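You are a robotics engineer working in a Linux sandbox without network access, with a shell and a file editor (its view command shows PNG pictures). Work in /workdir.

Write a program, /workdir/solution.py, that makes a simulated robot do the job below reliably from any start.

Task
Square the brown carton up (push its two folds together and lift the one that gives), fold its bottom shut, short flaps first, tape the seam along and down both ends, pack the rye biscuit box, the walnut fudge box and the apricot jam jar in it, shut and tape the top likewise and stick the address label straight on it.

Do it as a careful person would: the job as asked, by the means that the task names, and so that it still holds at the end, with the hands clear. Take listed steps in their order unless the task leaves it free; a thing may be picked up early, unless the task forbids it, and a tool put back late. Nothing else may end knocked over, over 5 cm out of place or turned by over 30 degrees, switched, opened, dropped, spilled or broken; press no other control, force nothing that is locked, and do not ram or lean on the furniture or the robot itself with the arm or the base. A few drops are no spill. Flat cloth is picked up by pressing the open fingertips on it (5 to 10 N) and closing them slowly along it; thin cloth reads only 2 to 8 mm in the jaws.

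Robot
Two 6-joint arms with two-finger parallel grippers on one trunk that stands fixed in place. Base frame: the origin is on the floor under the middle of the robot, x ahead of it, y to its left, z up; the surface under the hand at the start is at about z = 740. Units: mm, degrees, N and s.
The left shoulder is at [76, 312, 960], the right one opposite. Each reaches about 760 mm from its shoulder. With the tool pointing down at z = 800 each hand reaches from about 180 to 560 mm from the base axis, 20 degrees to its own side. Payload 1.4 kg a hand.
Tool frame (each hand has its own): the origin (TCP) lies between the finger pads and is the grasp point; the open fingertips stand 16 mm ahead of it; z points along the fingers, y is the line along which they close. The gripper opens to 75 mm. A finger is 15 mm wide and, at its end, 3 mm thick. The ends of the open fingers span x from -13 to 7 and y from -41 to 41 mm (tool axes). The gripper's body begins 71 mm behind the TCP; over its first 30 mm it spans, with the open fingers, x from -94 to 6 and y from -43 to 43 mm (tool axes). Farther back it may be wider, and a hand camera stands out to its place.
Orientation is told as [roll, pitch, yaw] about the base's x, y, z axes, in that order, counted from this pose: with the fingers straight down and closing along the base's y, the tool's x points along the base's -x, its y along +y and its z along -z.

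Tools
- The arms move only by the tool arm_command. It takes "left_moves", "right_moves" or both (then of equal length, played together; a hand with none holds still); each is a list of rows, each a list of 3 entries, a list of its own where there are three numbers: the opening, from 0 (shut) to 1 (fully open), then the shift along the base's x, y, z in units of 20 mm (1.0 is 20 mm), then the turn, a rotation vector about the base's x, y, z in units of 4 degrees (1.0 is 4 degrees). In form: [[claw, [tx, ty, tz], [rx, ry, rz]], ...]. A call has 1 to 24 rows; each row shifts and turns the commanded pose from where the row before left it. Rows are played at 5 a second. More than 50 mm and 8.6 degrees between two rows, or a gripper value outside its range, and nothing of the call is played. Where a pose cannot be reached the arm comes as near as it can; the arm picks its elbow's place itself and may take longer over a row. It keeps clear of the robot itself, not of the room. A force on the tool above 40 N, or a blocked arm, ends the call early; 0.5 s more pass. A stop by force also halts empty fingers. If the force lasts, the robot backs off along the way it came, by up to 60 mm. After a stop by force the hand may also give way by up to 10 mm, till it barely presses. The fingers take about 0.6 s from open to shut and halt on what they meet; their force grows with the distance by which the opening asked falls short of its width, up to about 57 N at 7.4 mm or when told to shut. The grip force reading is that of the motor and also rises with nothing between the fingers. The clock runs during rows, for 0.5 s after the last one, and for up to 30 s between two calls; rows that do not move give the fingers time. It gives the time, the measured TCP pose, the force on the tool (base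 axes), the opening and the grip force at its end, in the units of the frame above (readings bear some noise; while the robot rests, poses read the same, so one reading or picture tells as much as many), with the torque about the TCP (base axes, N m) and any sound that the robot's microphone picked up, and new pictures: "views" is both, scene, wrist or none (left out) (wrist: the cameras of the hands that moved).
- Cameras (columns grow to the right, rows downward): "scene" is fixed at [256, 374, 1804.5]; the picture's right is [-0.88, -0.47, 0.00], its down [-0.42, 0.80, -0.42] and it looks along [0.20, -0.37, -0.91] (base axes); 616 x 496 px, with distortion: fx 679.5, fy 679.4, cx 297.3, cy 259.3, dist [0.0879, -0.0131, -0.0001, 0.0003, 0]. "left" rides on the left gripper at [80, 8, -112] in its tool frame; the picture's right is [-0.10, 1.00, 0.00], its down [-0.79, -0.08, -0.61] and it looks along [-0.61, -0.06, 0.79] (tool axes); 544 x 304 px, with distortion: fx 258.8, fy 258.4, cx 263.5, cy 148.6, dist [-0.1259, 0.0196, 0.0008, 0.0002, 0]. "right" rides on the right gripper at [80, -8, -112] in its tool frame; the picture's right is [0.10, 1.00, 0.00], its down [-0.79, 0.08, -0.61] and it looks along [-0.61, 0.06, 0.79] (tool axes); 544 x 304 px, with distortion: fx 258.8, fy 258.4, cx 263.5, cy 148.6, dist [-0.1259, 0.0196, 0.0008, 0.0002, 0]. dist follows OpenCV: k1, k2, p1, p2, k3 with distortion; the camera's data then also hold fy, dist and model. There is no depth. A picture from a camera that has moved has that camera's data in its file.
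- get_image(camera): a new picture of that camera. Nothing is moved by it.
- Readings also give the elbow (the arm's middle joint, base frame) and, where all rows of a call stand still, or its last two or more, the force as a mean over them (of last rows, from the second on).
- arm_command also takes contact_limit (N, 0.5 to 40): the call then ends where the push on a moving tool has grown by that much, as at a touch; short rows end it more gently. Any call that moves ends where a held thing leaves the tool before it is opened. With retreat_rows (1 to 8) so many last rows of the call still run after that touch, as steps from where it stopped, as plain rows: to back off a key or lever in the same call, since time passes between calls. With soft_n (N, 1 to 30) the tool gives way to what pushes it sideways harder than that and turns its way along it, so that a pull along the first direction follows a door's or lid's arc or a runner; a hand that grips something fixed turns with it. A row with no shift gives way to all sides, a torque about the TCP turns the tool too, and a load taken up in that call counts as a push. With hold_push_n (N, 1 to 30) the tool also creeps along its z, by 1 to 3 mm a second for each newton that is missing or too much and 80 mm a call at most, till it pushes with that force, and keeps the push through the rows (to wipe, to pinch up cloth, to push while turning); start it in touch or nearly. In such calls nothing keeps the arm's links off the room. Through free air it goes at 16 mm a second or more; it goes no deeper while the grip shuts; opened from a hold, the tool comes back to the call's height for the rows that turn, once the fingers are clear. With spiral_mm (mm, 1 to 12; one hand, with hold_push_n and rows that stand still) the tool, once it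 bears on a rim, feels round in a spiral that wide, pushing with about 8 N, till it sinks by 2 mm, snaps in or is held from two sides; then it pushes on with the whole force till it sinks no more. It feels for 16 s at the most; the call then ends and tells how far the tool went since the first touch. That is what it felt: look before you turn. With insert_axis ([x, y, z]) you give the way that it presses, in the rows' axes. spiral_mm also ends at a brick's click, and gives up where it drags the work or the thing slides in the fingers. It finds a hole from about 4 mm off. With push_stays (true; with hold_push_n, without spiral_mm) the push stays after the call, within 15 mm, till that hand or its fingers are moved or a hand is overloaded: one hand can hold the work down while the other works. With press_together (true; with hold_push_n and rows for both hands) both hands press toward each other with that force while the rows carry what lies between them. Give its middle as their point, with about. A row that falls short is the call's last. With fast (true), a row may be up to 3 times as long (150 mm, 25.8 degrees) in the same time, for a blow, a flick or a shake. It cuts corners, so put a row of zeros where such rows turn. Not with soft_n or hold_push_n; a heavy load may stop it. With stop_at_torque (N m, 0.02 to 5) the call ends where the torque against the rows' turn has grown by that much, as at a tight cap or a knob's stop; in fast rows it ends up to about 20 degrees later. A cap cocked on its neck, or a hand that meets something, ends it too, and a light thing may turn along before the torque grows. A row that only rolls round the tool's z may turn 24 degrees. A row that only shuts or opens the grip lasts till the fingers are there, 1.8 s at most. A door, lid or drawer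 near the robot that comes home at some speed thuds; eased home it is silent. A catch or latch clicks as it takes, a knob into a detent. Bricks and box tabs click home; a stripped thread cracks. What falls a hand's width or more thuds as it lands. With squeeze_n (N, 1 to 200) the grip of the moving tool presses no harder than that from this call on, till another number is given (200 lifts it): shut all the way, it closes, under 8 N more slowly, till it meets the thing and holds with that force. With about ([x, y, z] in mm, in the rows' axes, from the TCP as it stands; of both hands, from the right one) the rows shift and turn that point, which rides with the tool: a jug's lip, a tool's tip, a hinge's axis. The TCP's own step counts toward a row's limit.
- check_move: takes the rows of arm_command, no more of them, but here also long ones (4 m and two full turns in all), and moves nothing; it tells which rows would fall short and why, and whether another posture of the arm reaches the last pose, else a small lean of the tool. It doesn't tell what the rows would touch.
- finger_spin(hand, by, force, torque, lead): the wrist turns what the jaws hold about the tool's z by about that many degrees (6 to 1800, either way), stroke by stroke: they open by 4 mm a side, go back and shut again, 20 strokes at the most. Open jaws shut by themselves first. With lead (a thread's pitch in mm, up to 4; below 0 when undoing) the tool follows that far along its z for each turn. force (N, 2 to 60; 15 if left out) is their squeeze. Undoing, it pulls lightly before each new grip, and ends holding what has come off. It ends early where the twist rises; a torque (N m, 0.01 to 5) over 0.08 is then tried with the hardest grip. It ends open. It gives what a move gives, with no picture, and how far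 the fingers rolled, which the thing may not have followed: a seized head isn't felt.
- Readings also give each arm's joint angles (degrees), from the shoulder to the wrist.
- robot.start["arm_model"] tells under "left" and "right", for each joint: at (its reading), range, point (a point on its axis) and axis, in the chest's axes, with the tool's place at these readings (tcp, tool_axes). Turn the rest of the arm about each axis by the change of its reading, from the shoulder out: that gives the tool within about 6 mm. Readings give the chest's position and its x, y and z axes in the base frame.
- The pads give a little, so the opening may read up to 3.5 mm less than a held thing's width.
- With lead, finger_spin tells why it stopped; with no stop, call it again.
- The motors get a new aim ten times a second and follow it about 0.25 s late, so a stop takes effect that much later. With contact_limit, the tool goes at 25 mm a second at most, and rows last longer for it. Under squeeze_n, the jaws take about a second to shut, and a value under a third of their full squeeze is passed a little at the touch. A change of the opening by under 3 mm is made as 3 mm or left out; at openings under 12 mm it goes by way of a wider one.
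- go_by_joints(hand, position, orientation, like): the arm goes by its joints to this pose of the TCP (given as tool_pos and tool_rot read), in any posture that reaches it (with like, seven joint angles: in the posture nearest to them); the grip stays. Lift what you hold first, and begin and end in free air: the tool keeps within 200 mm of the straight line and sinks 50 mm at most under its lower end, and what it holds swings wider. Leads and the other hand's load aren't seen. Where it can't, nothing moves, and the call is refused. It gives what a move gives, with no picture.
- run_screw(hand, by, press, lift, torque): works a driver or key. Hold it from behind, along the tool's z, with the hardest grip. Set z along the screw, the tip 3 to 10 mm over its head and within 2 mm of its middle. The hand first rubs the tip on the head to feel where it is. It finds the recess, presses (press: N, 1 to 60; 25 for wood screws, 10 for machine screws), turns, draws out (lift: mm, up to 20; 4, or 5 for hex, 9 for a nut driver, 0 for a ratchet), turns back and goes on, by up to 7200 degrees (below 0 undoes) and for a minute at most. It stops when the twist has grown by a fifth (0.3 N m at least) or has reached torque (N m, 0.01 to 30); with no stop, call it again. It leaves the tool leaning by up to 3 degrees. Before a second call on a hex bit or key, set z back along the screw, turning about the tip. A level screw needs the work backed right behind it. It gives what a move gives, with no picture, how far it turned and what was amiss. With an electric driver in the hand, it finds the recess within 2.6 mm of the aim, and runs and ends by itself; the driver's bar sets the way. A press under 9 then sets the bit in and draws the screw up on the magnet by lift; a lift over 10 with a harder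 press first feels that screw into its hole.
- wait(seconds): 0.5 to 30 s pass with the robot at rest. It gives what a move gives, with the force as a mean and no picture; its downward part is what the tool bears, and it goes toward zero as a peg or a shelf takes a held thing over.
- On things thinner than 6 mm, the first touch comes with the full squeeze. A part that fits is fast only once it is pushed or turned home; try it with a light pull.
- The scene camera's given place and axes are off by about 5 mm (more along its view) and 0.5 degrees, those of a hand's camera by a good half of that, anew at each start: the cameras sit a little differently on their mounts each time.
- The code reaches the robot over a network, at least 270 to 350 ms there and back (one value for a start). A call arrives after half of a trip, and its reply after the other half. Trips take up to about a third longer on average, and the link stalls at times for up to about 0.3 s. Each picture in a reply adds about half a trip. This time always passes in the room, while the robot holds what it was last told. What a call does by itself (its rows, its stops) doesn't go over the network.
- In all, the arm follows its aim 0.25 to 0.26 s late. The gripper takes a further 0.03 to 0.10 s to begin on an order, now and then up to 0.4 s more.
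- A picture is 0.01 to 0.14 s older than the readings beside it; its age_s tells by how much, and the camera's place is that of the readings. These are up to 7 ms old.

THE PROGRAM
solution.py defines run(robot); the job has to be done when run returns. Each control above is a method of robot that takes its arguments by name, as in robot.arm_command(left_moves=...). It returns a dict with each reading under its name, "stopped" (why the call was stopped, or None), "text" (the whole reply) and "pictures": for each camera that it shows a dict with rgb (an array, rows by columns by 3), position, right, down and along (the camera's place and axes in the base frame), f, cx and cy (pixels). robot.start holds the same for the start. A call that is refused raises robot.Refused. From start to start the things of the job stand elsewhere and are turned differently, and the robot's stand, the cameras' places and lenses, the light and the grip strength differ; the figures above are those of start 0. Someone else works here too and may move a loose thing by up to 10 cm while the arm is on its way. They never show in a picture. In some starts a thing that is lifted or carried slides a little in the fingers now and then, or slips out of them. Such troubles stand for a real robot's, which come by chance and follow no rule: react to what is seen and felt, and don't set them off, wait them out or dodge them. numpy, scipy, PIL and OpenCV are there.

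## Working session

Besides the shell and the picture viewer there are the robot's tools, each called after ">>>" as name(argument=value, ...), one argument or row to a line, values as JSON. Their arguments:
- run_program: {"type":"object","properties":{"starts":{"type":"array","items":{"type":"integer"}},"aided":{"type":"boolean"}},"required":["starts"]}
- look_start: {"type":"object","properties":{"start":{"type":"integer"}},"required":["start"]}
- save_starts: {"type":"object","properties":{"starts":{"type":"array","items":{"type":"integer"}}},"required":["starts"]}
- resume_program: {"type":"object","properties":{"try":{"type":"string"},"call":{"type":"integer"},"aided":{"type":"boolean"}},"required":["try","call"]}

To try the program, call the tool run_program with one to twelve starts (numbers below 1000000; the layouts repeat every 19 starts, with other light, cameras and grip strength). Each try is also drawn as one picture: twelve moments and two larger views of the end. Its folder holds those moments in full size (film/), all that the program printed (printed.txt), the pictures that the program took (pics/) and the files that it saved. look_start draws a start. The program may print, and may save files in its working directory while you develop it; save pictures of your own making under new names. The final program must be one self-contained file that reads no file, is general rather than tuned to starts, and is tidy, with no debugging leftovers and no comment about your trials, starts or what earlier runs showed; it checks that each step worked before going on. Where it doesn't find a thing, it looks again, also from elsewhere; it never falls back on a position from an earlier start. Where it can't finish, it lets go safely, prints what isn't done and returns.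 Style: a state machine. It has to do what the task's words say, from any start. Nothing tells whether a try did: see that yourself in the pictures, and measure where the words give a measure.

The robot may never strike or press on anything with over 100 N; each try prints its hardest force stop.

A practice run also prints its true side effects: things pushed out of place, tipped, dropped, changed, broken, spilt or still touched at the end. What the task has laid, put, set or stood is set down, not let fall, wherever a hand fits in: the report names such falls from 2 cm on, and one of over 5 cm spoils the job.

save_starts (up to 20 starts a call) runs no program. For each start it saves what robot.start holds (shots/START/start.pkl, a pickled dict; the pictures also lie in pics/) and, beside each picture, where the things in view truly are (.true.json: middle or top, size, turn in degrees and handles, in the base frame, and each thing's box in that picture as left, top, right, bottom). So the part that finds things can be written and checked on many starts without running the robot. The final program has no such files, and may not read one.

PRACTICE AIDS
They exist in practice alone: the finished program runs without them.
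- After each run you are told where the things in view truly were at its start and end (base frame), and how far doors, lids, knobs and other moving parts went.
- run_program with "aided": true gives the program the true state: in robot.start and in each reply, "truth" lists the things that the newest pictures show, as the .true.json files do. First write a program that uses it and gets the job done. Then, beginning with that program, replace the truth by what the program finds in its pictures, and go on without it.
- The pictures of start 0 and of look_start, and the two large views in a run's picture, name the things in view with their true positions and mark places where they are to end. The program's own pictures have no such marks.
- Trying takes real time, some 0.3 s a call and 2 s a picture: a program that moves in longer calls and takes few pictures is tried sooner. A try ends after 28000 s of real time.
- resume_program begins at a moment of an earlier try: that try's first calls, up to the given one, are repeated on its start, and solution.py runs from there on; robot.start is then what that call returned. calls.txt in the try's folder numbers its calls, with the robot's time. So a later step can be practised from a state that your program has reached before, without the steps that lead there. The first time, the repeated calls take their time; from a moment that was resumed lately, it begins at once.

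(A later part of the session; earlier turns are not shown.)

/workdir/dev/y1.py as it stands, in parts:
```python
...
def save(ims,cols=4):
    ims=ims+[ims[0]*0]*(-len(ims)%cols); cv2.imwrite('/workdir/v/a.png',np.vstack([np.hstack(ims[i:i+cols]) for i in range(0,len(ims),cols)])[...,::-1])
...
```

>>> run_program(
  starts=[150,151,152,153,154,155,156,157,158,159,160,161],
)

```text
start 150: the program ran to its end; ended at 1285 s after 538 calls; force stops 0; side effects: none; picture: runs/145_start150/film.png
truly, at the start (base frame, mm): rye biscuit box middle [431.0, 424.0, 760.0], turned -55.0 degrees; brown carton inside top [365.0, 142.0, 818.0], turned -121.0 degrees; walnut fudge box middle [281.0, 378.0, 758.0], turned 2.0 degrees; apricot jam jar middle [532.0, 348.0, 765.0], turned -98.0 degrees; address label middle [481.0, -161.0, 815.0], turned -89.0 degrees; brown carton back bottom flap middle [250.0, 36.0, 751.0], turned to 0.0 degrees (shut 90.0, open 0.0); brown carton back wall middle [328.0, -11.0, 751.0], turned to 178.0 degrees (shut 90.0, open 0.0); brown carton back top flap middle [407.0, -58.0, 751.0], turned to 0.0 degrees (shut 90.0, open 0.0); brown carton left bottom flap middle [343.0, 184.0, 748.0], turned to 0.0 degrees (shut 90.0, open 0.0); brown carton front bottom flap middle [327.0, 165.0, 742.0], turned to 0.0 degrees (shut 90.0, open 0.0); brown carton left wall middle [418.0, 139.0, 748.0], turned to 2.0 degrees (shut 90.0, open 0.0); brown carton front top flap middle [483.0, 71.0, 742.0], turned to 0.0 degrees (shut 90.0, open 0.0); brown carton left top flap middle [493.0, 95.0, 748.0], turned to 0.0 degrees (shut 90.0, open 0.0); label feeder middle [512.0, -160.0, 777.0], turned -89.0 degrees; red tape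 gun middle [418.0, -348.0, 769.0], turned -13.0 degrees
truly, at the end (base frame, mm): brown carton middle [407.0, -32.0, 795.0], turned 149.0 degrees; address label middle [432.0, -4.0, 850.0], turned -122.0 degrees; red tape gun middle [419.0, -348.0, 769.0], turned -12.0 degrees
truly, parts that move: brown carton back bottom flap turns from 90 (shut) to 0 (open) degrees: 0 at the start, -31.1 to 91 on the way, 90.1 at the end; brown carton back wall turns from 90 (shut) to 0 (open) degrees: 178 at the start, 45 to 178 on the way, 89.9 at the end; brown carton back top flap turns from 90 (shut) to 0 (open) degrees: 0 at the start, -9.9 to 91 on the way, 90.1 at the end; brown carton left bottom flap turns from 90 (shut) to 0 (open) degrees: 0 at the start, -0.4 to 119 on the way, 89.7 at the end; brown carton front bottom flap turns from 90 (shut) to 0 (open) degrees: 0 at the start, -22.1 to 90.4 on the way, 90 at the end; brown carton left wall turns from 90 (shut) to 0 (open) degrees: 2 at the start, 2 to 135 on the way, 90.1 at the end; brown carton front top flap turns from 90 (shut) to 0 (open) degrees: 0 at the start, -10.8 to 90.4 on the way, 90.1 at the end; brown carton left top flap turns from 90 (shut) to 0 (open) degrees: 0 at the start, -1.7 to 102.2 on the way, 89.8 at the end
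The parcel is packed, taped and labelled.

start 151: the program ran to its end; ended at 1392 s after 593 calls; force stops 0; side effects: parcel label is still touched; picture: runs/145_start151/film.png
truly, at the start (base frame, mm): brown carton middle [353.0, 165.0, 742.0], turned -87.0 degrees; rye biscuit box middle [407.0, 386.0, 760.0], turned -98.0 degrees; brown carton inside top [306.0, 162.0, 818.0], turned -87.0 degrees; walnut fudge box middle [280.0, 408.0, 758.0], turned -69.0 degrees; apricot jam jar middle [518.0, 412.0, 765.0], turned -79.0 degrees; address label middle [448.0, -140.0, 815.0], turned -92.0 degrees; brown carton back bottom flap middle [270.0, 10.0, 751.0], turned to 0.0 degrees (shut 90.0, open 0.0); brown carton back wall middle [361.0, 15.0, 751.0], turned to 178.0 degrees (shut 90.0, open 0.0); brown carton front bottom flap middle [262.0, 159.0, 742.0], turned to 0.0 degrees (shut 90.0, open 0.0); brown carton left bottom flap middle [264.0, 185.0, 748.0], turned to 0.0 degrees (shut 90.0, open 0.0); brown carton left wall middle [352.0, 190.0, 748.0], turned to 2.0 degrees (shut 90.0, open 0.0); brown carton back top flap middle [453.0, 20.0, 751.0], turned to 0.0 degrees (shut 90.0, open 0.0); brown carton front top flap middle [444.0, 170.0, 742.0], turned to 0.0 degrees (shut 90.0, open 0.0); brown carton left top flap middle [439.0, 195.0, 748.0], turned to 0.0 degrees (shut 90.0, open 0.0); label feeder middle [478.0, -141.0, 777.0], turned -92.0 degrees; parcel leaflet middle [673.0, 76.0, 873.0], turned -95.0 degrees
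truly, at the end (base frame, mm): brown carton middle [382.0, -20.0, 795.0], turned 148.0 degrees; address label middle [317.0, -501.0, 897.0], turned -164.0 degrees; red tape gun middle [476.0, -348.0, 769.0], turned -16.0 degrees
truly, parts that move: brown carton back bottom flap turns from 90 (shut) to 0 (open) degrees: 0 at the start, -42 to 91 on the way, 90 at the end; brown carton back wall turns from 90 (shut) to 0 (open) degrees: 178 at the start, 45 to 178 on the way, 90.4 at the end; brown carton front bottom flap turns from 90 (shut) to 0 (open) degrees: 0 at the start, -22 to 90.4 on the way, 90 at the end; brown carton left bottom flap turns from 90 (shut) to 0 (open) degrees: 0 at the start, 0 to 111.9 on the way, 89.7 at the end; brown carton left wall turns from 90 (shut) to 0 (open) degrees: 2 at the start, 2 to 135 on the way, 89.6 at the end; brown carton back top flap turns from 90 (shut) to 0 (open) degrees: 0 at the start, -10.1 to 90.9 on the way, 90.3 at the end; brown carton front top flap turns from 90 (shut) to 0 (open) degrees: 0 at the start, -11 to 90.4 on the way, 90.2 at the end; brown carton left top flap turns from 90 (shut) to 0 (open) degrees: 0 at the start, -1.9 to 100.6 on the way, 90 at the end
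lay_label: the top is not where it was
lay_label: the top is not where it was
lay_label: the top is not where it was
lay_label: the top is not where it was
lay_label: the top is not where it was
Not done: stick the label on

start 152: the program ran to its end; ended at 1303 s after 534 calls; force stops 0; side effects: none; picture: runs/145_start152/film.png
truly, at the start (base frame, mm): brown carton middle [464.0, -25.0, 742.0], turned -94.0 degrees; rye biscuit box middle [474.0, 175.0, 760.0], turned -97.0 degrees; brown carton inside top [417.0, -22.0, 818.0], turned -94.0 degrees; walnut fudge box middle [352.0, 171.0, 758.0], turned -72.0 degrees; apricot jam jar middle [603.0, 168.0, 765.0], turned -63.0 degrees; address label middle [590.0, -358.0, 815.0], turned -83.0 degrees; brown carton back bottom flap middle [364.0, -169.0, 751.0], turned to 0.0 degrees (shut 90.0, open 0.0); brown carton front bottom flap middle [373.0, -20.0, 742.0], turned to 0.0 degrees (shut 90.0, open 0.0); brown carton left bottom flap middle [379.0, 5.0, 748.0], turned to 0.0 degrees (shut 90.0, open 0.0); brown carton back wall middle [455.0, -175.0, 751.0], turned to 178.0 degrees (shut 90.0, open 0.0); brown carton left wall middle [466.0, 0.0, 748.0], turned to 2.0 degrees (shut 90.0, open 0.0); brown carton back top flap middle [546.0, -181.0, 751.0], turned to 0.0 degrees (shut 90.0, open 0.0); brown carton front top flap middle [555.0, -31.0, 742.0], turned to 0.0 degrees (shut 90.0, open 0.0); brown carton left top flap middle [553.0, -6.0, 748.0], turned to 0.0 degrees (shut 90.0, open 0.0); label feeder middle [621.0, -354.0, 777.0], turned -83.0 degrees
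truly, at the end (base frame, mm): brown carton middle [415.0, -30.0, 795.0], turned 145.0 degrees; address label middle [439.0, -2.0, 850.0], turned -125.0 degrees; red tape gun middle [465.0, -529.0, 769.0], turned 6.0 degrees; label feeder middle [621.0, -354.0, 777.0], turned -83.0 degrees
truly, parts that move: brown carton back bottom flap turns from 90 (shut) to 0 (open) degrees: 0 at the start, -36 to 91 on the way, 90.1 at the end; brown carton front bottom flap turns from 90 (shut) to 0 (open) degrees: 0 at the start, -10.1 to 90.4 on the way, 90 at the end; brown carton left bottom flap turns from 90 (shut) to 0 (open) degrees: 0 at the start, 0 to 125.6 on the way, 89.7 at the end; brown carton back wall turns from 90 (shut) to 0 (open) degrees: 178 at the start, 45 to 178 on the way, 90.2 at the end; brown carton left wall turns from 90 (shut) to 0 (open) degrees: 2 at the start, 2 to 135 on the way, 89.8 at the end; brown carton back top flap turns from 90 (shut) to 0 (open) degrees: 0 at the start, -11 to 91 on the way, 90.1 at the end; brown carton front top flap turns from 90 (shut) to 0 (open) degrees: 0 at the start, -11.9 to 90.4 on the way, 90.1 at the end; brown carton left top flap turns from 90 (shut) to 0 (open) degrees: 0 at the start, -2.7 to 101.1 on the way, 89.8 at the end
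The parcel is packed, taped and labelled.

start 153: the program ran to its end; ended at 1230 s after 524 calls; force stops 0; side effects: none; picture: runs/145_start153/film.png
truly, at the start (base frame, mm): brown carton middle [340.0, 103.0, 742.0], turned -119.0 degrees; rye biscuit box middle [361.0, 370.0, 760.0], turned 61.0 degrees; brown carton inside top [299.0, 126.0, 818.0], turned -119.0 degrees; walnut fudge box middle [221.0, 379.0, 758.0], turned -113.0 degrees; apricot jam jar middle [464.0, 309.0, 765.0], turned -80.0 degrees; address label middle [389.0, -215.0, 815.0], turned -92.0 degrees; red tape gun middle [320.0, -387.0, 769.0], turned -2.0 degrees; label feeder middle [419.0, -216.0, 777.0], turned -92.0 degrees; brown carton right top flap middle [332.0, -93.0, 744.0], turned to -0.0 degrees (shut 90.0, open 0.0); brown carton left bottom flap middle [276.0, 167.0, 748.0], turned to 0.0 degrees (shut 90.0, open 0.0); brown carton back top flap middle [347.0, -72.0, 751.0], turned to 0.0 degrees (shut 90.0, open 0.0); brown carton front bottom flap middle [261.0, 147.0, 742.0], turned to 0.0 degrees (shut 90.0, open 0.0); brown carton left wall middle [353.0, 125.0, 748.0], turned to 2.0 degrees (shut 90.0, open 0.0); brown carton right wall middle [255.0, -50.0, 744.0], turned to 2.0 degrees (shut 90.0, open 0.0); brown carton back wall middle [267.0, -28.0, 751.0], turned to 178.0 degrees (shut 90.0, open 0.0); brown carton left top flap middle [429.0, 82.0, 748.0], turned to 0.0 degrees (shut 90.0, open 0.0)
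truly, at the end (base frame, mm): brown carton middle [363.0, -50.0, 795.0], turned 135.0 degrees; address label middle [390.0, -23.0, 850.0], turned -135.0 degrees; red tape gun middle [322.0, -389.0, 769.0], turned 0.0 degrees; label feeder middle [419.0, -216.0, 777.0], turned -92.0 degrees
truly, parts that move: brown carton right top flap turns from 90 (shut) to 0 (open) degrees: -0 at the start, -1.2 to 114.3 on the way, 89.8 at the end; brown carton left bottom flap turns from 90 (shut) to 0 (open) degrees: 0 at the start, 0 to 122.6 on the way, 89.7 at the end; brown carton back top flap turns from 90 (shut) to 0 (open) degrees: 0 at the start, -11.4 to 90.8 on the way, 90 at the end; brown carton front bottom flap turns from 90 (shut) to 0 (open) degrees: 0 at the start, -10.1 to 90.4 on the way, 90 at the end; brown carton left wall turns from 90 (shut) to 0 (open) degrees: 2 at the start, 2 to 135 on the way, 88.5 at the end; brown carton right wall turns from 90 (shut) to 0 (open) degrees: 2 at the start, 2 to 135 on the way, 88.5 at the end; brown carton back wall turns from 90 (shut) to 0 (open) degrees: 178 at the start, 45 to 178 on the way, 91.5 at the end; brown carton left top flap turns from 90 (shut) to 0 (open) degrees: 0 at the start, -2.1 to 100 on the way, 89.8 at the end
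The parcel is packed, taped and labelled.

start 154: the program ran to its end; ended at 1377 s after 556 calls; force stops 0; side effects: none; picture: runs/145_start154/film.png
truly, at the start (base frame, mm): brown carton middle [382.0, 147.0, 742.0], turned -86.0 degrees; rye biscuit box middle [450.0, 390.0, 760.0], turned -90.0 degrees; brown carton inside top [335.0, 144.0, 818.0], turned -86.0 degrees; walnut fudge box middle [356.0, 426.0, 758.0], turned 100.0 degrees; apricot jam jar middle [545.0, 380.0, 765.0], turned -90.0 degrees; address label middle [535.0, -170.0, 815.0], turned -90.0 degrees; brown carton back bottom flap middle [301.0, -8.0, 751.0], turned to 0.0 degrees (shut 90.0, open 0.0); brown carton back wall middle [392.0, -2.0, 751.0], turned to 178.0 degrees (shut 90.0, open 0.0); brown carton front bottom flap middle [291.0, 141.0, 742.0], turned to 0.0 degrees (shut 90.0, open 0.0); brown carton left bottom flap middle [293.0, 167.0, 748.0], turned to 0.0 degrees (shut 90.0, open 0.0); brown carton left wall middle [380.0, 172.0, 748.0], turned to 2.0 degrees (shut 90.0, open 0.0); brown carton back top flap middle [483.0, 4.0, 751.0], turned to 0.0 degrees (shut 90.0, open 0.0); brown carton front top flap middle [473.0, 153.0, 742.0], turned to 0.0 degrees (shut 90.0, open 0.0); brown carton left top flap middle [468.0, 178.0, 748.0], turned to 0.0 degrees (shut 90.0, open 0.0); label feeder middle [565.0, -170.0, 777.0], turned -90.0 degrees; red tape gun middle [436.0, -305.0, 769.0], turned 0.0 degrees
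truly, at the end (base frame, mm): brown carton middle [396.0, -41.0, 795.0], turned 147.0 degrees; address label middle [421.0, -15.0, 850.0], turned -123.0 degrees; red tape gun middle [437.0, -307.0, 769.0], turned 1.0 degrees
truly, parts that move: brown carton back bottom flap turns from 90 (shut) to 0 (open) degrees: 0 at the start, -36.9 to 90.9 on the way, 90.1 at the end; brown carton back wall turns from 90 (shut) to 0 (open) degrees: 178 at the start, 45 to 178 on the way, 89.7 at the end; brown carton front bottom flap turns from 90 (shut) to 0 (open) degrees: 0 at the start, -22.8 to 90.4 on the way, 90.1 at the end; brown carton left bottom flap turns from 90 (shut) to 0 (open) degrees: 0 at the start, 0 to 117.1 on the way, 89.7 at the end; brown carton left wall turns from 90 (shut) to 0 (open) degrees: 2 at the start, 2 to 135 on the way, 90.3 at the end; brown carton back top flap turns from 90 (shut) to 0 (open) degrees: 0 at the start, -12.1 to 90.9 on the way, 90.1 at the end; brown carton front top flap turns from 90 (shut) to 0 (open) degrees: 0 at the start, -11.6 to 90.4 on the way, 90.1 at the end; brown carton left top flap turns from 90 (shut) to 0 (open) degrees: 0 at the start, -2.1 to 104.7 on the way, 89.8 at the end
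pack: stopped in row 16 (left hand): the held thing left the tool; the commanded pose is now the measured one
The parcel is packed, taped and labelled.

start 155: the program ran to its end; ended at 1248 s after 508 calls; force stops 0; side effects: none; picture: runs/145_start155/film.png
truly, at the start (base frame, mm): brown carton middle [370.0, 34.0, 742.0], turned -107.0 degrees; rye biscuit box middle [405.0, 309.0, 760.0], turned -98.0 degrees; brown carton inside top [325.0, 48.0, 818.0], turned -107.0 degrees; walnut fudge box middle [267.0, 320.0, 758.0], turned -115.0 degrees; apricot jam jar middle [531.0, 243.0, 765.0], turned -63.0 degrees; address label middle [465.0, -250.0, 815.0], turned -79.0 degrees; brown carton back bottom flap middle [238.0, -82.0, 751.0], turned to 0.0 degrees (shut 90.0, open 0.0); brown carton back wall middle [325.0, -109.0, 751.0], turned to 178.0 degrees (shut 90.0, open 0.0); brown carton front bottom flap middle [283.0, 61.0, 742.0], turned to 0.0 degrees (shut 90.0, open 0.0); brown carton left bottom flap middle [294.0, 84.0, 748.0], turned to 0.0 degrees (shut 90.0, open 0.0); brown carton left wall middle [378.0, 58.0, 748.0], turned to 2.0 degrees (shut 90.0, open 0.0); brown carton back top flap middle [412.0, -137.0, 751.0], turned to 0.0 degrees (shut 90.0, open 0.0); brown carton front top flap middle [457.0, 6.0, 742.0], turned to 0.0 degrees (shut 90.0, open 0.0); brown carton left top flap middle [461.0, 31.0, 748.0], turned to 0.0 degrees (shut 90.0, open 0.0); label feeder middle [495.0, -244.0, 777.0], turned -79.0 degrees; red tape gun middle [379.0, -414.0, 769.0], turned 8.0 degrees
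truly, at the end (base frame, mm): brown carton middle [381.0, -43.0, 795.0], turned 146.0 degrees; address label middle [405.0, -12.0, 850.0], turned -123.0 degrees; red tape gun middle [378.0, -417.0, 769.0], turned 10.0 degrees; label feeder middle [495.0, -244.0, 777.0], turned -79.0 degrees
truly, parts that move: brown carton back bottom flap turns from 90 (shut) to 0 (open) degrees: 0 at the start, -35.1 to 90.9 on the way, 90 at the end; brown carton back wall turns from 90 (shut) to 0 (open) degrees: 178 at the start, 45 to 178 on the way, 89.7 at the end; brown carton front bottom flap turns from 90 (shut) to 0 (open) degrees: 0 at the start, -20.6 to 90.4 on the way, 90 at the end; brown carton left bottom flap turns from 90 (shut) to 0 (open) degrees: 0 at the start, 0 to 105.5 on the way, 89.7 at the end; brown carton left wall turns from 90 (shut) to 0 (open) degrees: 2 at the start, 2 to 135 on the way, 90.3 at the end; brown carton back top flap turns from 90 (shut) to 0 (open) degrees: 0 at the start, -9.7 to 91.1 on the way, 90 at the end; brown carton front top flap turns from 90 (shut) to 0 (open) degrees: 0 at the start, -10.6 to 90.4 on the way, 90.1 at the end; brown carton left top flap turns from 90 (shut) to 0 (open) degrees: 0 at the start, -1.9 to 104.6 on the way, 89.8 at the end
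The parcel is packed, taped and labelled.

start 156: the program ran to its end; ended at 1382 s after 566 calls; force stops 0; side effects: none; picture: runs/145_start156/film.png
truly, at the start (base frame, mm): brown carton middle [410.0, 197.0, 742.0], turned -85.0 degrees; rye biscuit box middle [388.0, 397.0, 760.0], turned 87.0 degrees; brown carton inside top [363.0, 193.0, 818.0], turned -85.0 degrees; walnut fudge box middle [269.0, 373.0, 758.0], turned 120.0 degrees; apricot jam jar middle [472.0, 416.0, 765.0], turned -69.0 degrees; address label middle [440.0, -148.0, 815.0], turned -90.0 degrees; brown carton back bottom flap middle [332.0, 40.0, 751.0], turned to 0.0 degrees (shut 90.0, open 0.0); brown carton back wall middle [423.0, 48.0, 751.0], turned to 178.0 degrees (shut 90.0, open 0.0); brown carton left bottom flap middle [321.0, 215.0, 748.0], turned to 0.0 degrees (shut 90.0, open 0.0); brown carton front bottom flap middle [319.0, 189.0, 742.0], turned to 0.0 degrees (shut 90.0, open 0.0); brown carton left wall middle [408.0, 222.0, 748.0], turned to 2.0 degrees (shut 90.0, open 0.0); label feeder middle [471.0, -148.0, 777.0], turned -90.0 degrees; brown carton back top flap middle [514.0, 56.0, 751.0], turned to 0.0 degrees (shut 90.0, open 0.0); brown carton left top flap middle [495.0, 230.0, 748.0], turned to 0.0 degrees (shut 90.0, open 0.0); brown carton front top flap middle [501.0, 205.0, 742.0], turned to 0.0 degrees (shut 90.0, open 0.0); red tape gun middle [397.0, -347.0, 769.0], turned 11.0 degrees
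truly, at the end (base frame, mm): brown carton middle [399.0, 1.0, 795.0], turned 146.0 degrees; address label middle [421.0, 32.0, 850.0], turned -124.0 degrees; red tape gun middle [396.0, -349.0, 769.0], turned 13.0 degrees; label feeder middle [471.0, -148.0, 777.0], turned -90.0 degrees; brown carton right wall middle [357.0, 122.0, 795.0], turned to 88.9 degrees (shut 90.0, open 0.0)
truly, parts that move: brown carton back bottom flap turns from 90 (shut) to 0 (open) degrees: 0 at the start, -36.5 to 90.8 on the way, 90 at the end; brown carton back wall turns from 90 (shut) to 0 (open) degrees: 178 at the start, 45 to 178 on the way, 91.1 at the end; brown carton left bottom flap turns from 90 (shut) to 0 (open) degrees: 0 at the start, 0 to 108.9 on the way, 89.7 at the end; brown carton front bottom flap turns from 90 (shut) to 0 (open) degrees: 0 at the start, -23.8 to 90.4 on the way, 90 at the end; brown carton left wall turns from 90 (shut) to 0 (open) degrees: 2 at the start, 2 to 135 on the way, 88.9 at the end; brown carton back top flap turns from 90 (shut) to 0 (open) degrees: 0 at the start, -11.5 to 90.8 on the way, 90 at the end; brown carton left top flap turns from 90 (shut) to 0 (open) degrees: 0 at the start, -3 to 102.4 on the way, 89.8 at the end; brown carton front top flap turns from 90 (shut) to 0 (open) degrees: 0 at the start, -9.3 to 90.4 on the way, 90.1 at the end
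The parcel is packed, taped and labelled.

start 157: the program ran to its end; ended at 1440 s after 613 calls; force stops 0; side effects: none; picture: runs/145_start157/film.png
truly, at the start (base frame, mm): rye biscuit box middle [416.0, 293.0, 760.0], turned -73.0 degrees; brown carton inside top [306.0, 97.0, 818.0], turned -110.0 degrees; walnut fudge box middle [315.0, 315.0, 758.0], turned -76.0 degrees; apricot jam jar middle [513.0, 317.0, 765.0], turned -59.0 degrees; address label middle [439.0, -262.0, 815.0], turned -82.0 degrees; brown carton back bottom flap middle [212.0, -28.0, 751.0], turned to 0.0 degrees (shut 90.0, open 0.0); brown carton back wall middle [298.0, -60.0, 751.0], turned to 178.0 degrees (shut 90.0, open 0.0); brown carton front bottom flap middle [265.0, 113.0, 742.0], turned to 0.0 degrees (shut 90.0, open 0.0); brown carton left bottom flap middle [277.0, 135.0, 748.0], turned to 0.0 degrees (shut 90.0, open 0.0); brown carton left wall middle [359.0, 105.0, 748.0], turned to 2.0 degrees (shut 90.0, open 0.0); brown carton back top flap middle [384.0, -91.0, 751.0], turned to 0.0 degrees (shut 90.0, open 0.0); brown carton front top flap middle [436.0, 49.0, 742.0], turned to 0.0 degrees (shut 90.0, open 0.0); brown carton left top flap middle [441.0, 74.0, 748.0], turned to 0.0 degrees (shut 90.0, open 0.0); label feeder middle [469.0, -257.0, 777.0], turned -82.0 degrees; parcel leaflet middle [660.0, 48.0, 873.0], turned -91.0 degrees
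truly, at the end (base frame, mm): brown carton middle [379.0, -72.0, 795.0], turned 144.0 degrees; address label middle [405.0, -46.0, 850.0], turned -126.0 degrees; red tape gun middle [431.0, -459.0, 769.0], turned -1.0 degrees; label feeder middle [469.0, -257.0, 777.0], turned -82.0 degrees
truly, parts that move: brown carton back bottom flap turns from 90 (shut) to 0 (open) degrees: 0 at the start, -31.2 to 90.8 on the way, 90 at the end; brown carton back wall turns from 90 (shut) to 0 (open) degrees: 178 at the start, 45 to 178 on the way, 89.1 at the end; brown carton front bottom flap turns from 90 (shut) to 0 (open) degrees: 0 at the start, -24.3 to 90.4 on the way, 90 at the end; brown carton left bottom flap turns from 90 (shut) to 0 (open) degrees: 0 at the start, 0 to 129.4 on the way, 89.7 at the end; brown carton left wall turns from 90 (shut) to 0 (open) degrees: 2 at the start, 2 to 135 on the way, 90.9 at the end; brown carton back top flap turns from 90 (shut) to 0 (open) degrees: 0 at the start, -10.7 to 90.8 on the way, 89.8 at the end; brown carton front top flap turns from 90 (shut) to 0 (open) degrees: 0 at the start, -9.5 to 90.4 on the way, 89.9 at the end; brown carton left top flap turns from 90 (shut) to 0 (open) degrees: 0 at the start, -2.2 to 101.8 on the way, 89.7 at the end
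make_room: the fingers came down on the rye biscuit box
The parcel is packed, taped and labelled.

start 158: the program ran to its end; ended at 1463 s after 624 calls; force stops 0; side effects: none; picture: runs/145_start158/film.png
truly, at the start (base frame, mm): brown carton middle [398.0, 174.0, 742.0], turned -99.0 degrees; rye biscuit box middle [452.0, 360.0, 760.0], turned 74.0 degrees; brown carton inside top [352.0, 181.0, 818.0], turned -99.0 degrees; walnut fudge box middle [319.0, 391.0, 758.0], turned 123.0 degrees; apricot jam jar middle [542.0, 354.0, 765.0], turned -88.0 degrees; address label middle [516.0, -134.0, 815.0], turned -96.0 degrees; brown carton back bottom flap middle [284.0, 40.0, 751.0], turned to 0.0 degrees (shut 90.0, open 0.0); brown carton back wall middle [374.0, 26.0, 751.0], turned to 178.0 degrees (shut 90.0, open 0.0); brown carton front bottom flap middle [308.0, 188.0, 742.0], turned to 0.0 degrees (shut 90.0, open 0.0); brown carton left bottom flap middle [316.0, 212.0, 748.0], turned to 0.0 degrees (shut 90.0, open 0.0); brown carton back top flap middle [464.0, 11.0, 751.0], turned to 0.0 degrees (shut 90.0, open 0.0); brown carton left wall middle [402.0, 198.0, 748.0], turned to 2.0 degrees (shut 90.0, open 0.0); brown carton front top flap middle [488.0, 159.0, 742.0], turned to 0.0 degrees (shut 90.0, open 0.0); brown carton left top flap middle [489.0, 184.0, 748.0], turned to 0.0 degrees (shut 90.0, open 0.0); label feeder middle [547.0, -137.0, 777.0], turned -96.0 degrees; red tape gun middle [428.0, -324.0, 769.0], turned 13.0 degrees
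truly, at the end (base frame, mm): brown carton middle [392.0, -34.0, 795.0], turned 151.0 degrees; address label middle [416.0, -7.0, 850.0], turned -118.0 degrees; red tape gun middle [425.0, -323.0, 769.0], turned 15.0 degrees
truly, parts that move: brown carton back bottom flap turns from 90 (shut) to 0 (open) degrees: 0 at the start, -31.8 to 90.8 on the way, 90 at the end; brown carton back wall turns from 90 (shut) to 0 (open) degrees: 178 at the start, 45 to 178 on the way, 89.3 at the end; brown carton front bottom flap turns from 90 (shut) to 0 (open) degrees: 0 at the start, -9.1 to 90.4 on the way, 90 at the end; brown carton left bottom flap turns from 90 (shut) to 0 (open) degrees: 0 at the start, 0 to 116.2 on the way, 89.7 at the end; brown carton back top flap turns from 90 (shut) to 0 (open) degrees: 0 at the start, -9.7 to 90.8 on the way, 90.1 at the end; brown carton left wall turns from 90 (shut) to 0 (open) degrees: 2 at the start, 2 to 135 on the way, 90.7 at the end; brown carton front top flap turns from 90 (shut) to 0 (open) degrees: 0 at the start, -11.7 to 90.4 on the way, 90.1 at the end; brown carton left top flap turns from 90 (shut) to 0 (open) degrees: 0 at the start, -1.8 to 101.7 on the way, 89.8 at the end
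pack: stopped in row 8 (left hand): the held thing left the tool; the commanded pose is now the measured one
The parcel is packed, taped and labelled.

start 159: the program ran to its end; ended at 1291 s after 525 calls; force stops 0; side effects: none; picture: runs/145_start159/film.png
truly, at the start (base frame, mm): brown carton middle [359.0, 25.0, 742.0], turned -90.0 degrees; rye biscuit box middle [400.0, 240.0, 760.0], turned -90.0 degrees; brown carton inside top [312.0, 25.0, 818.0], turned -90.0 degrees; walnut fudge box middle [305.0, 212.0, 758.0], turned -80.0 degrees; apricot jam jar middle [495.0, 230.0, 765.0], turned -90.0 degrees; address label middle [485.0, -320.0, 815.0], turned -90.0 degrees; brown carton back wall middle [360.0, -125.0, 751.0], turned to 178.0 degrees (shut 90.0, open 0.0); brown carton back bottom flap middle [268.0, -125.0, 751.0], turned to 0.0 degrees (shut 90.0, open 0.0); brown carton back top flap middle [451.0, -125.0, 751.0], turned to 0.0 degrees (shut 90.0, open 0.0); brown carton front bottom flap middle [268.0, 25.0, 742.0], turned to 0.0 degrees (shut 90.0, open 0.0); brown carton left wall middle [359.0, 50.0, 748.0], turned to 2.0 degrees (shut 90.0, open 0.0); brown carton left bottom flap middle [272.0, 50.0, 748.0], turned to 0.0 degrees (shut 90.0, open 0.0); brown carton front top flap middle [451.0, 25.0, 742.0], turned to 0.0 degrees (shut 90.0, open 0.0); brown carton left top flap middle [447.0, 50.0, 748.0], turned to 0.0 degrees (shut 90.0, open 0.0); label feeder middle [515.0, -320.0, 777.0], turned -90.0 degrees; red tape gun middle [386.0, -455.0, 769.0], turned 0.0 degrees
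truly, at the end (base frame, mm): brown carton middle [407.0, -52.0, 795.0], turned 143.0 degrees; address label middle [434.0, -24.0, 850.0], turned -127.0 degrees; red tape gun middle [386.0, -458.0, 769.0], turned 1.0 degrees; label feeder middle [515.0, -320.0, 777.0], turned -90.0 degrees
truly, parts that move: brown carton back wall turns from 90 (shut) to 0 (open) degrees: 178 at the start, 45 to 178 on the way, 91 at the end; brown carton back bottom flap turns from 90 (shut) to 0 (open) degrees: 0 at the start, -20.6 to 90.8 on the way, 90 at the end; brown carton back top flap turns from 90 (shut) to 0 (open) degrees: 0 at the start, -10.2 to 90.8 on the way, 90.1 at the end; brown carton front bottom flap turns from 90 (shut) to 0 (open) degrees: 0 at the start, -8.5 to 90.4 on the way, 90 at the end; brown carton left wall turns from 90 (shut) to 0 (open) degrees: 2 at the start, 2 to 135 on the way, 89 at the end; brown carton left bottom flap turns from 90 (shut) to 0 (open) degrees: 0 at the start, 0 to 123.4 on the way, 89.7 at the end; brown carton front top flap turns from 90 (shut) to 0 (open) degrees: 0 at the start, -11.2 to 90.4 on the way, 90.1 at the end; brown carton left top flap turns from 90 (shut) to 0 (open) degrees: 0 at the start, -1.7 to 100.9 on the way, 89.8 at the end
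The parcel is packed, taped and labelled.

start 160: the program ran to its end; ended at 1402 s after 577 calls; force stops 0; side effects: none; picture: runs/145_start160/film.png
truly, at the start (base frame, mm): brown carton middle [323.0, 127.0, 742.0], turned -85.0 degrees; rye biscuit box middle [366.0, 347.0, 760.0], turned 100.0 degrees; brown carton inside top [276.0, 123.0, 818.0], turned -85.0 degrees; walnut fudge box middle [228.0, 386.0, 758.0], turned -2.0 degrees; apricot jam jar middle [466.0, 367.0, 765.0], turned -105.0 degrees; address label middle [429.0, -219.0, 815.0], turned -90.0 degrees; brown carton back bottom flap middle [244.0, -30.0, 751.0], turned to 0.0 degrees (shut 90.0, open 0.0); brown carton back wall middle [335.0, -22.0, 751.0], turned to 178.0 degrees (shut 90.0, open 0.0); brown carton front bottom flap middle [232.0, 119.0, 742.0], turned to 0.0 degrees (shut 90.0, open 0.0); brown carton left bottom flap middle [234.0, 145.0, 748.0], turned to 0.0 degrees (shut 90.0, open 0.0); brown carton back top flap middle [426.0, -15.0, 751.0], turned to 0.0 degrees (shut 90.0, open 0.0); brown carton left wall middle [321.0, 152.0, 748.0], turned to 2.0 degrees (shut 90.0, open 0.0); brown carton front top flap middle [414.0, 135.0, 742.0], turned to 0.0 degrees (shut 90.0, open 0.0); brown carton left top flap middle [408.0, 159.0, 748.0], turned to 0.0 degrees (shut 90.0, open 0.0); label feeder middle [459.0, -219.0, 777.0], turned -90.0 degrees; parcel leaflet middle [639.0, 38.0, 873.0], turned -90.0 degrees
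truly, at the end (base frame, mm): brown carton middle [392.0, -40.0, 795.0], turned 147.0 degrees; address label middle [416.0, -10.0, 850.0], turned -123.0 degrees; red tape gun middle [414.0, -382.0, 769.0], turned 0.0 degrees
truly, parts that move: brown carton back bottom flap turns from 90 (shut) to 0 (open) degrees: 0 at the start, -32.9 to 90.8 on the way, 90 at the end; brown carton back wall turns from 90 (shut) to 0 (open) degrees: 178 at the start, 45 to 178 on the way, 91.2 at the end; brown carton front bottom flap turns from 90 (shut) to 0 (open) degrees: 0 at the start, -23.4 to 90.4 on the way, 90 at the end; brown carton left bottom flap turns from 90 (shut) to 0 (open) degrees: 0 at the start, 0 to 106.2 on the way, 89.7 at the end; brown carton back top flap turns from 90 (shut) to 0 (open) degrees: 0 at the start, -10 to 90.8 on the way, 89.9 at the end; brown carton left wall turns from 90 (shut) to 0 (open) degrees: 2 at the start, 2 to 135 on the way, 88.8 at the end; brown carton front top flap turns from 90 (shut) to 0 (open) degrees: 0 at the start, -10.9 to 90.4 on the way, 90.1 at the end; brown carton left top flap turns from 90 (shut) to 0 (open) degrees: 0 at the start, -6.5 to 99.8 on the way, 89.7 at the end
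The parcel is packed, taped and labelled.

start 161: the program ran to its end; ended at 784 s after 258 calls; force stops 1, the hardest at 40 N; side effects: none; picture: runs/145_start161/film.png
truly, at the start (base frame, mm): brown carton middle [470.0, 184.0, 742.0], turned -83.0 degrees; rye biscuit box middle [464.0, 438.0, 760.0], turned -89.0 degrees; brown carton inside top [423.0, 178.0, 818.0], turned -83.0 degrees; walnut fudge box middle [321.0, 403.0, 758.0], turned 153.0 degrees; apricot jam jar middle [556.0, 411.0, 765.0], turned -73.0 degrees; address label middle [525.0, -125.0, 815.0], turned -99.0 degrees; brown carton back bottom flap middle [399.0, 24.0, 751.0], turned to 0.0 degrees (shut 90.0, open 0.0); brown carton front bottom flap middle [379.0, 172.0, 742.0], turned to 0.0 degrees (shut 90.0, open 0.0); brown carton left bottom flap middle [380.0, 198.0, 748.0], turned to 0.0 degrees (shut 90.0, open 0.0); brown carton back wall middle [489.0, 36.0, 751.0], turned to 178.0 degrees (shut 90.0, open 0.0); brown carton left wall middle [467.0, 209.0, 748.0], turned to 2.0 degrees (shut 90.0, open 0.0); brown carton back top flap middle [580.0, 47.0, 751.0], turned to 0.0 degrees (shut 90.0, open 0.0); label feeder middle [556.0, -129.0, 777.0], turned -99.0 degrees; brown carton left top flap middle [554.0, 220.0, 748.0], turned to 0.0 degrees (shut 90.0, open 0.0); brown carton front top flap middle [561.0, 196.0, 742.0], turned to 0.0 degrees (shut 90.0, open 0.0); red tape gun middle [462.0, -321.0, 769.0], turned 9.0 degrees
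truly, at the end (base frame, mm): brown carton middle [316.0, -181.0, 746.0], turned 50.0 degrees; rye biscuit box middle [461.0, 496.0, 760.0], turned -89.0 degrees; walnut fudge box middle [321.0, 403.0, 758.0], turned 153.0 degrees; apricot jam jar middle [585.0, 412.0, 765.0], turned -73.0 degrees; address label middle [525.0, -125.0, 815.0], turned -99.0 degrees; brown carton left bottom flap middle [327.0, -296.0, 824.0], turned to 20.7 degrees (shut 90.0, open 0.0); brown carton back bottom flap middle [391.0, -225.0, 905.0], turned to -3.8 degrees (shut 90.0, open 0.0); red tape gun middle [441.0, -340.0, 769.0], turned 56.0 degrees; brown carton back wall middle [322.0, -166.0, 899.0], turned to 95.7 degrees (shut 90.0, open 0.0); brown carton front bottom flap middle [386.0, -240.0, 745.0], turned to -6.8 degrees (shut 90.0, open 0.0); brown carton left top flap middle [198.0, -186.0, 818.0], turned to 21.8 degrees (shut 90.0, open 0.0); brown carton back top flap middle [252.0, -107.0, 896.0], turned to -1.2 degrees (shut 90.0, open 0.0); brown carton right bottom flap middle [452.0, -151.0, 825.0], turned to -1.2 degrees (shut 90.0, open 0.0); brown carton front top flap middle [247.0, -122.0, 743.0], turned to 0.5 degrees (shut 90.0, open 0.0); brown carton right wall middle [385.0, -95.0, 822.0], turned to 84.3 degrees (shut 90.0, open 0.0)
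truly, parts that move: brown carton back bottom flap turns from 90 (shut) to 0 (open) degrees: 0 at the start, -27.4 to 39.5 on the way, -3.8 at the end; brown carton front bottom flap turns from 90 (shut) to 0 (open) degrees: 0 at the start, -31.5 to 0.5 on the way, -6.8 at the end; brown carton left bottom flap turns from 90 (shut) to 0 (open) degrees: 0 at the start, 0 to 47.2 on the way, 20.7 at the end; brown carton back wall turns from 90 (shut) to 0 (open) degrees: 178 at the start, 45 to 178 on the way, 95.7 at the end; brown carton left wall turns from 90 (shut) to 0 (open) degrees: 2 at the start, 2 to 135 on the way, 84.3 at the end; brown carton back top flap turns from 90 (shut) to 0 (open) degrees: 0 at the start, -4.5 to 9.9 on the way, -1.2 at the end; brown carton left top flap turns from 90 (shut) to 0 (open) degrees: 0 at the start, 0 to 21.8 on the way, 21.8 at the end; brown carton front top flap turns from 90 (shut) to 0 (open) degrees: 0 at the start, -0.3 to 3.3 on the way, 0.5 at the end
fold_short: stopped in row 10 (left hand): the force on the tool passed its limit at 40 N (the readings are from after the stop); the commanded pose is now the measured one
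place_carton: the carton is not to be seen
find_carton: the carton is not to be seen
find_carton: the carton is not to be seen
find_carton: the carton is not to be seen
find_carton: the carton is not to be seen
find_carton: the carton is not to be seen
Not done: fold and tape the bottom; pack the rye biscuit box; pack the walnut fudge box; pack the apricot jam jar; fold and tape the top; put the tape gun back; stick the label on
```

```bash
cd /workdir/runs/145_start151 && ls pics/*.png | awk -F/ '{print $2}' | tail -24 | tr '\n' ' '; cd ../145_start161; echo; ls pics/*.png | awk -F/ '{print $2}' | tail -52 | tr '\n' ' '
```

```text
547_right.png 548_scene.png 551_scene.png 552_right.png 561_right.png 562_scene.png 565_right.png 566_scene.png 568_right.png 575_left.png 576_scene.png 577_left.png 586_left.png 587_scene.png 588_left.png 597_left.png 598_scene.png 599_left.png 608_left.png 609_scene.png 610_left.png 619_left.png 620_scene.png 621_left.png 
099_left.png 100_right.png 124_scene.png 125_left.png 126_right.png 143_right.png 144_scene.png 146_scene.png 147_right.png 161_right.png 163_left.png 164_scene.png 166_scene.png 167_left.png 168_right.png 176_right.png 179_left.png 180_scene.png 182_right.png 183_scene.png 186_scene.png 187_right.png 198_scene.png 199_left.png 200_right.png 205_right.png 207_left.png 208_scene.png 211_scene.png 212_left.png 213_right.png 239_scene.png 241_left.png 243_right.png 248_right.png 250_left.png 251_scene.png 257_scene.png 259_left.png 261_right.png 264_scene.png 266_left.png 268_right.png 271_scene.png 273_left.png 275_right.png 278_scene.png 280_left.png 282_right.png 285_scene.png 287_left.png 289_right.png 
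```

View /workdir/runs/145_start161/film.png

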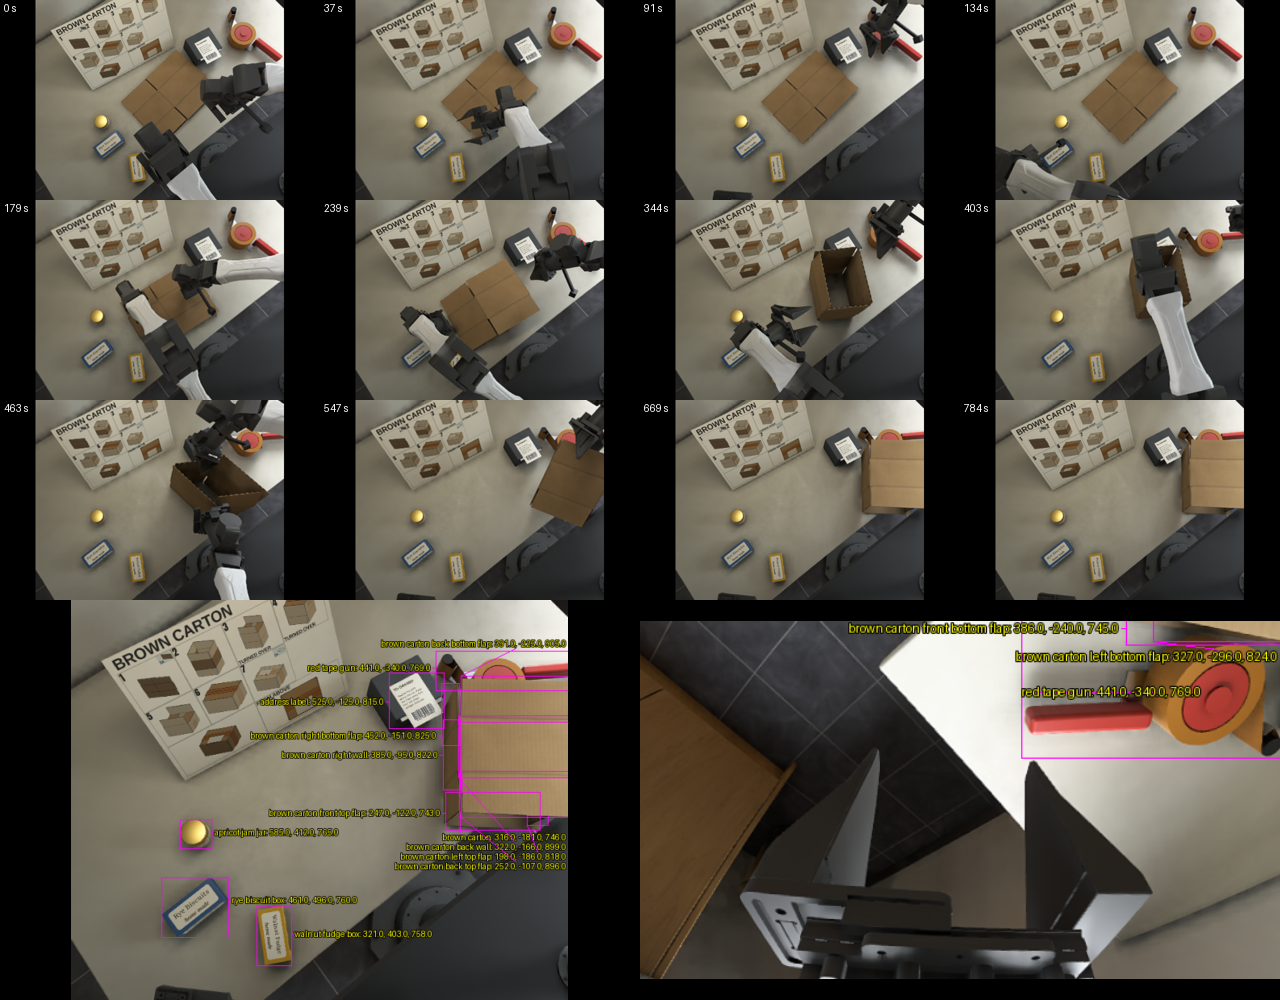

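```bash
cd /workdir/runs/145_start161 && python - <<'E'
from PIL import Image
fs=['198_scene','208_scene','211_scene','239_scene','205_right','207_left','212_left','213_right']
o=Image.new('RGB',(1600,330+2*224))
for i,f in enumerate(fs[:4]): o.paste(Image.open(f'pics/{f}.png').crop((216,20,616,350)),(400*i,0))
for i,f in enumerate(fs[4:]): o.paste(Image.open(f'pics/{f}.png').resize((400,224)),(400*i,330))
o=o.crop((0,0,1600,554)); o.save('/workdir/v/a.png')
E
cd ../145_start151; python - <<'E'
from PIL import Image
fs=['576_scene','587_scene','620_scene','575_left','577_left','621_left']
o=Image.new('RGB',(1632,400+304))
for i,f in enumerate(fs[:3]): o.paste(Image.open(f'pics/{f}.png').crop((72,0,616,400)),(544*i,0))
for i,f in enumerate(fs[3:]): o.paste(Image.open(f'pics/{f}.png'),(544*i,400))
o.save('/workdir/v/b.png')
E
```

```text
(no output)
```

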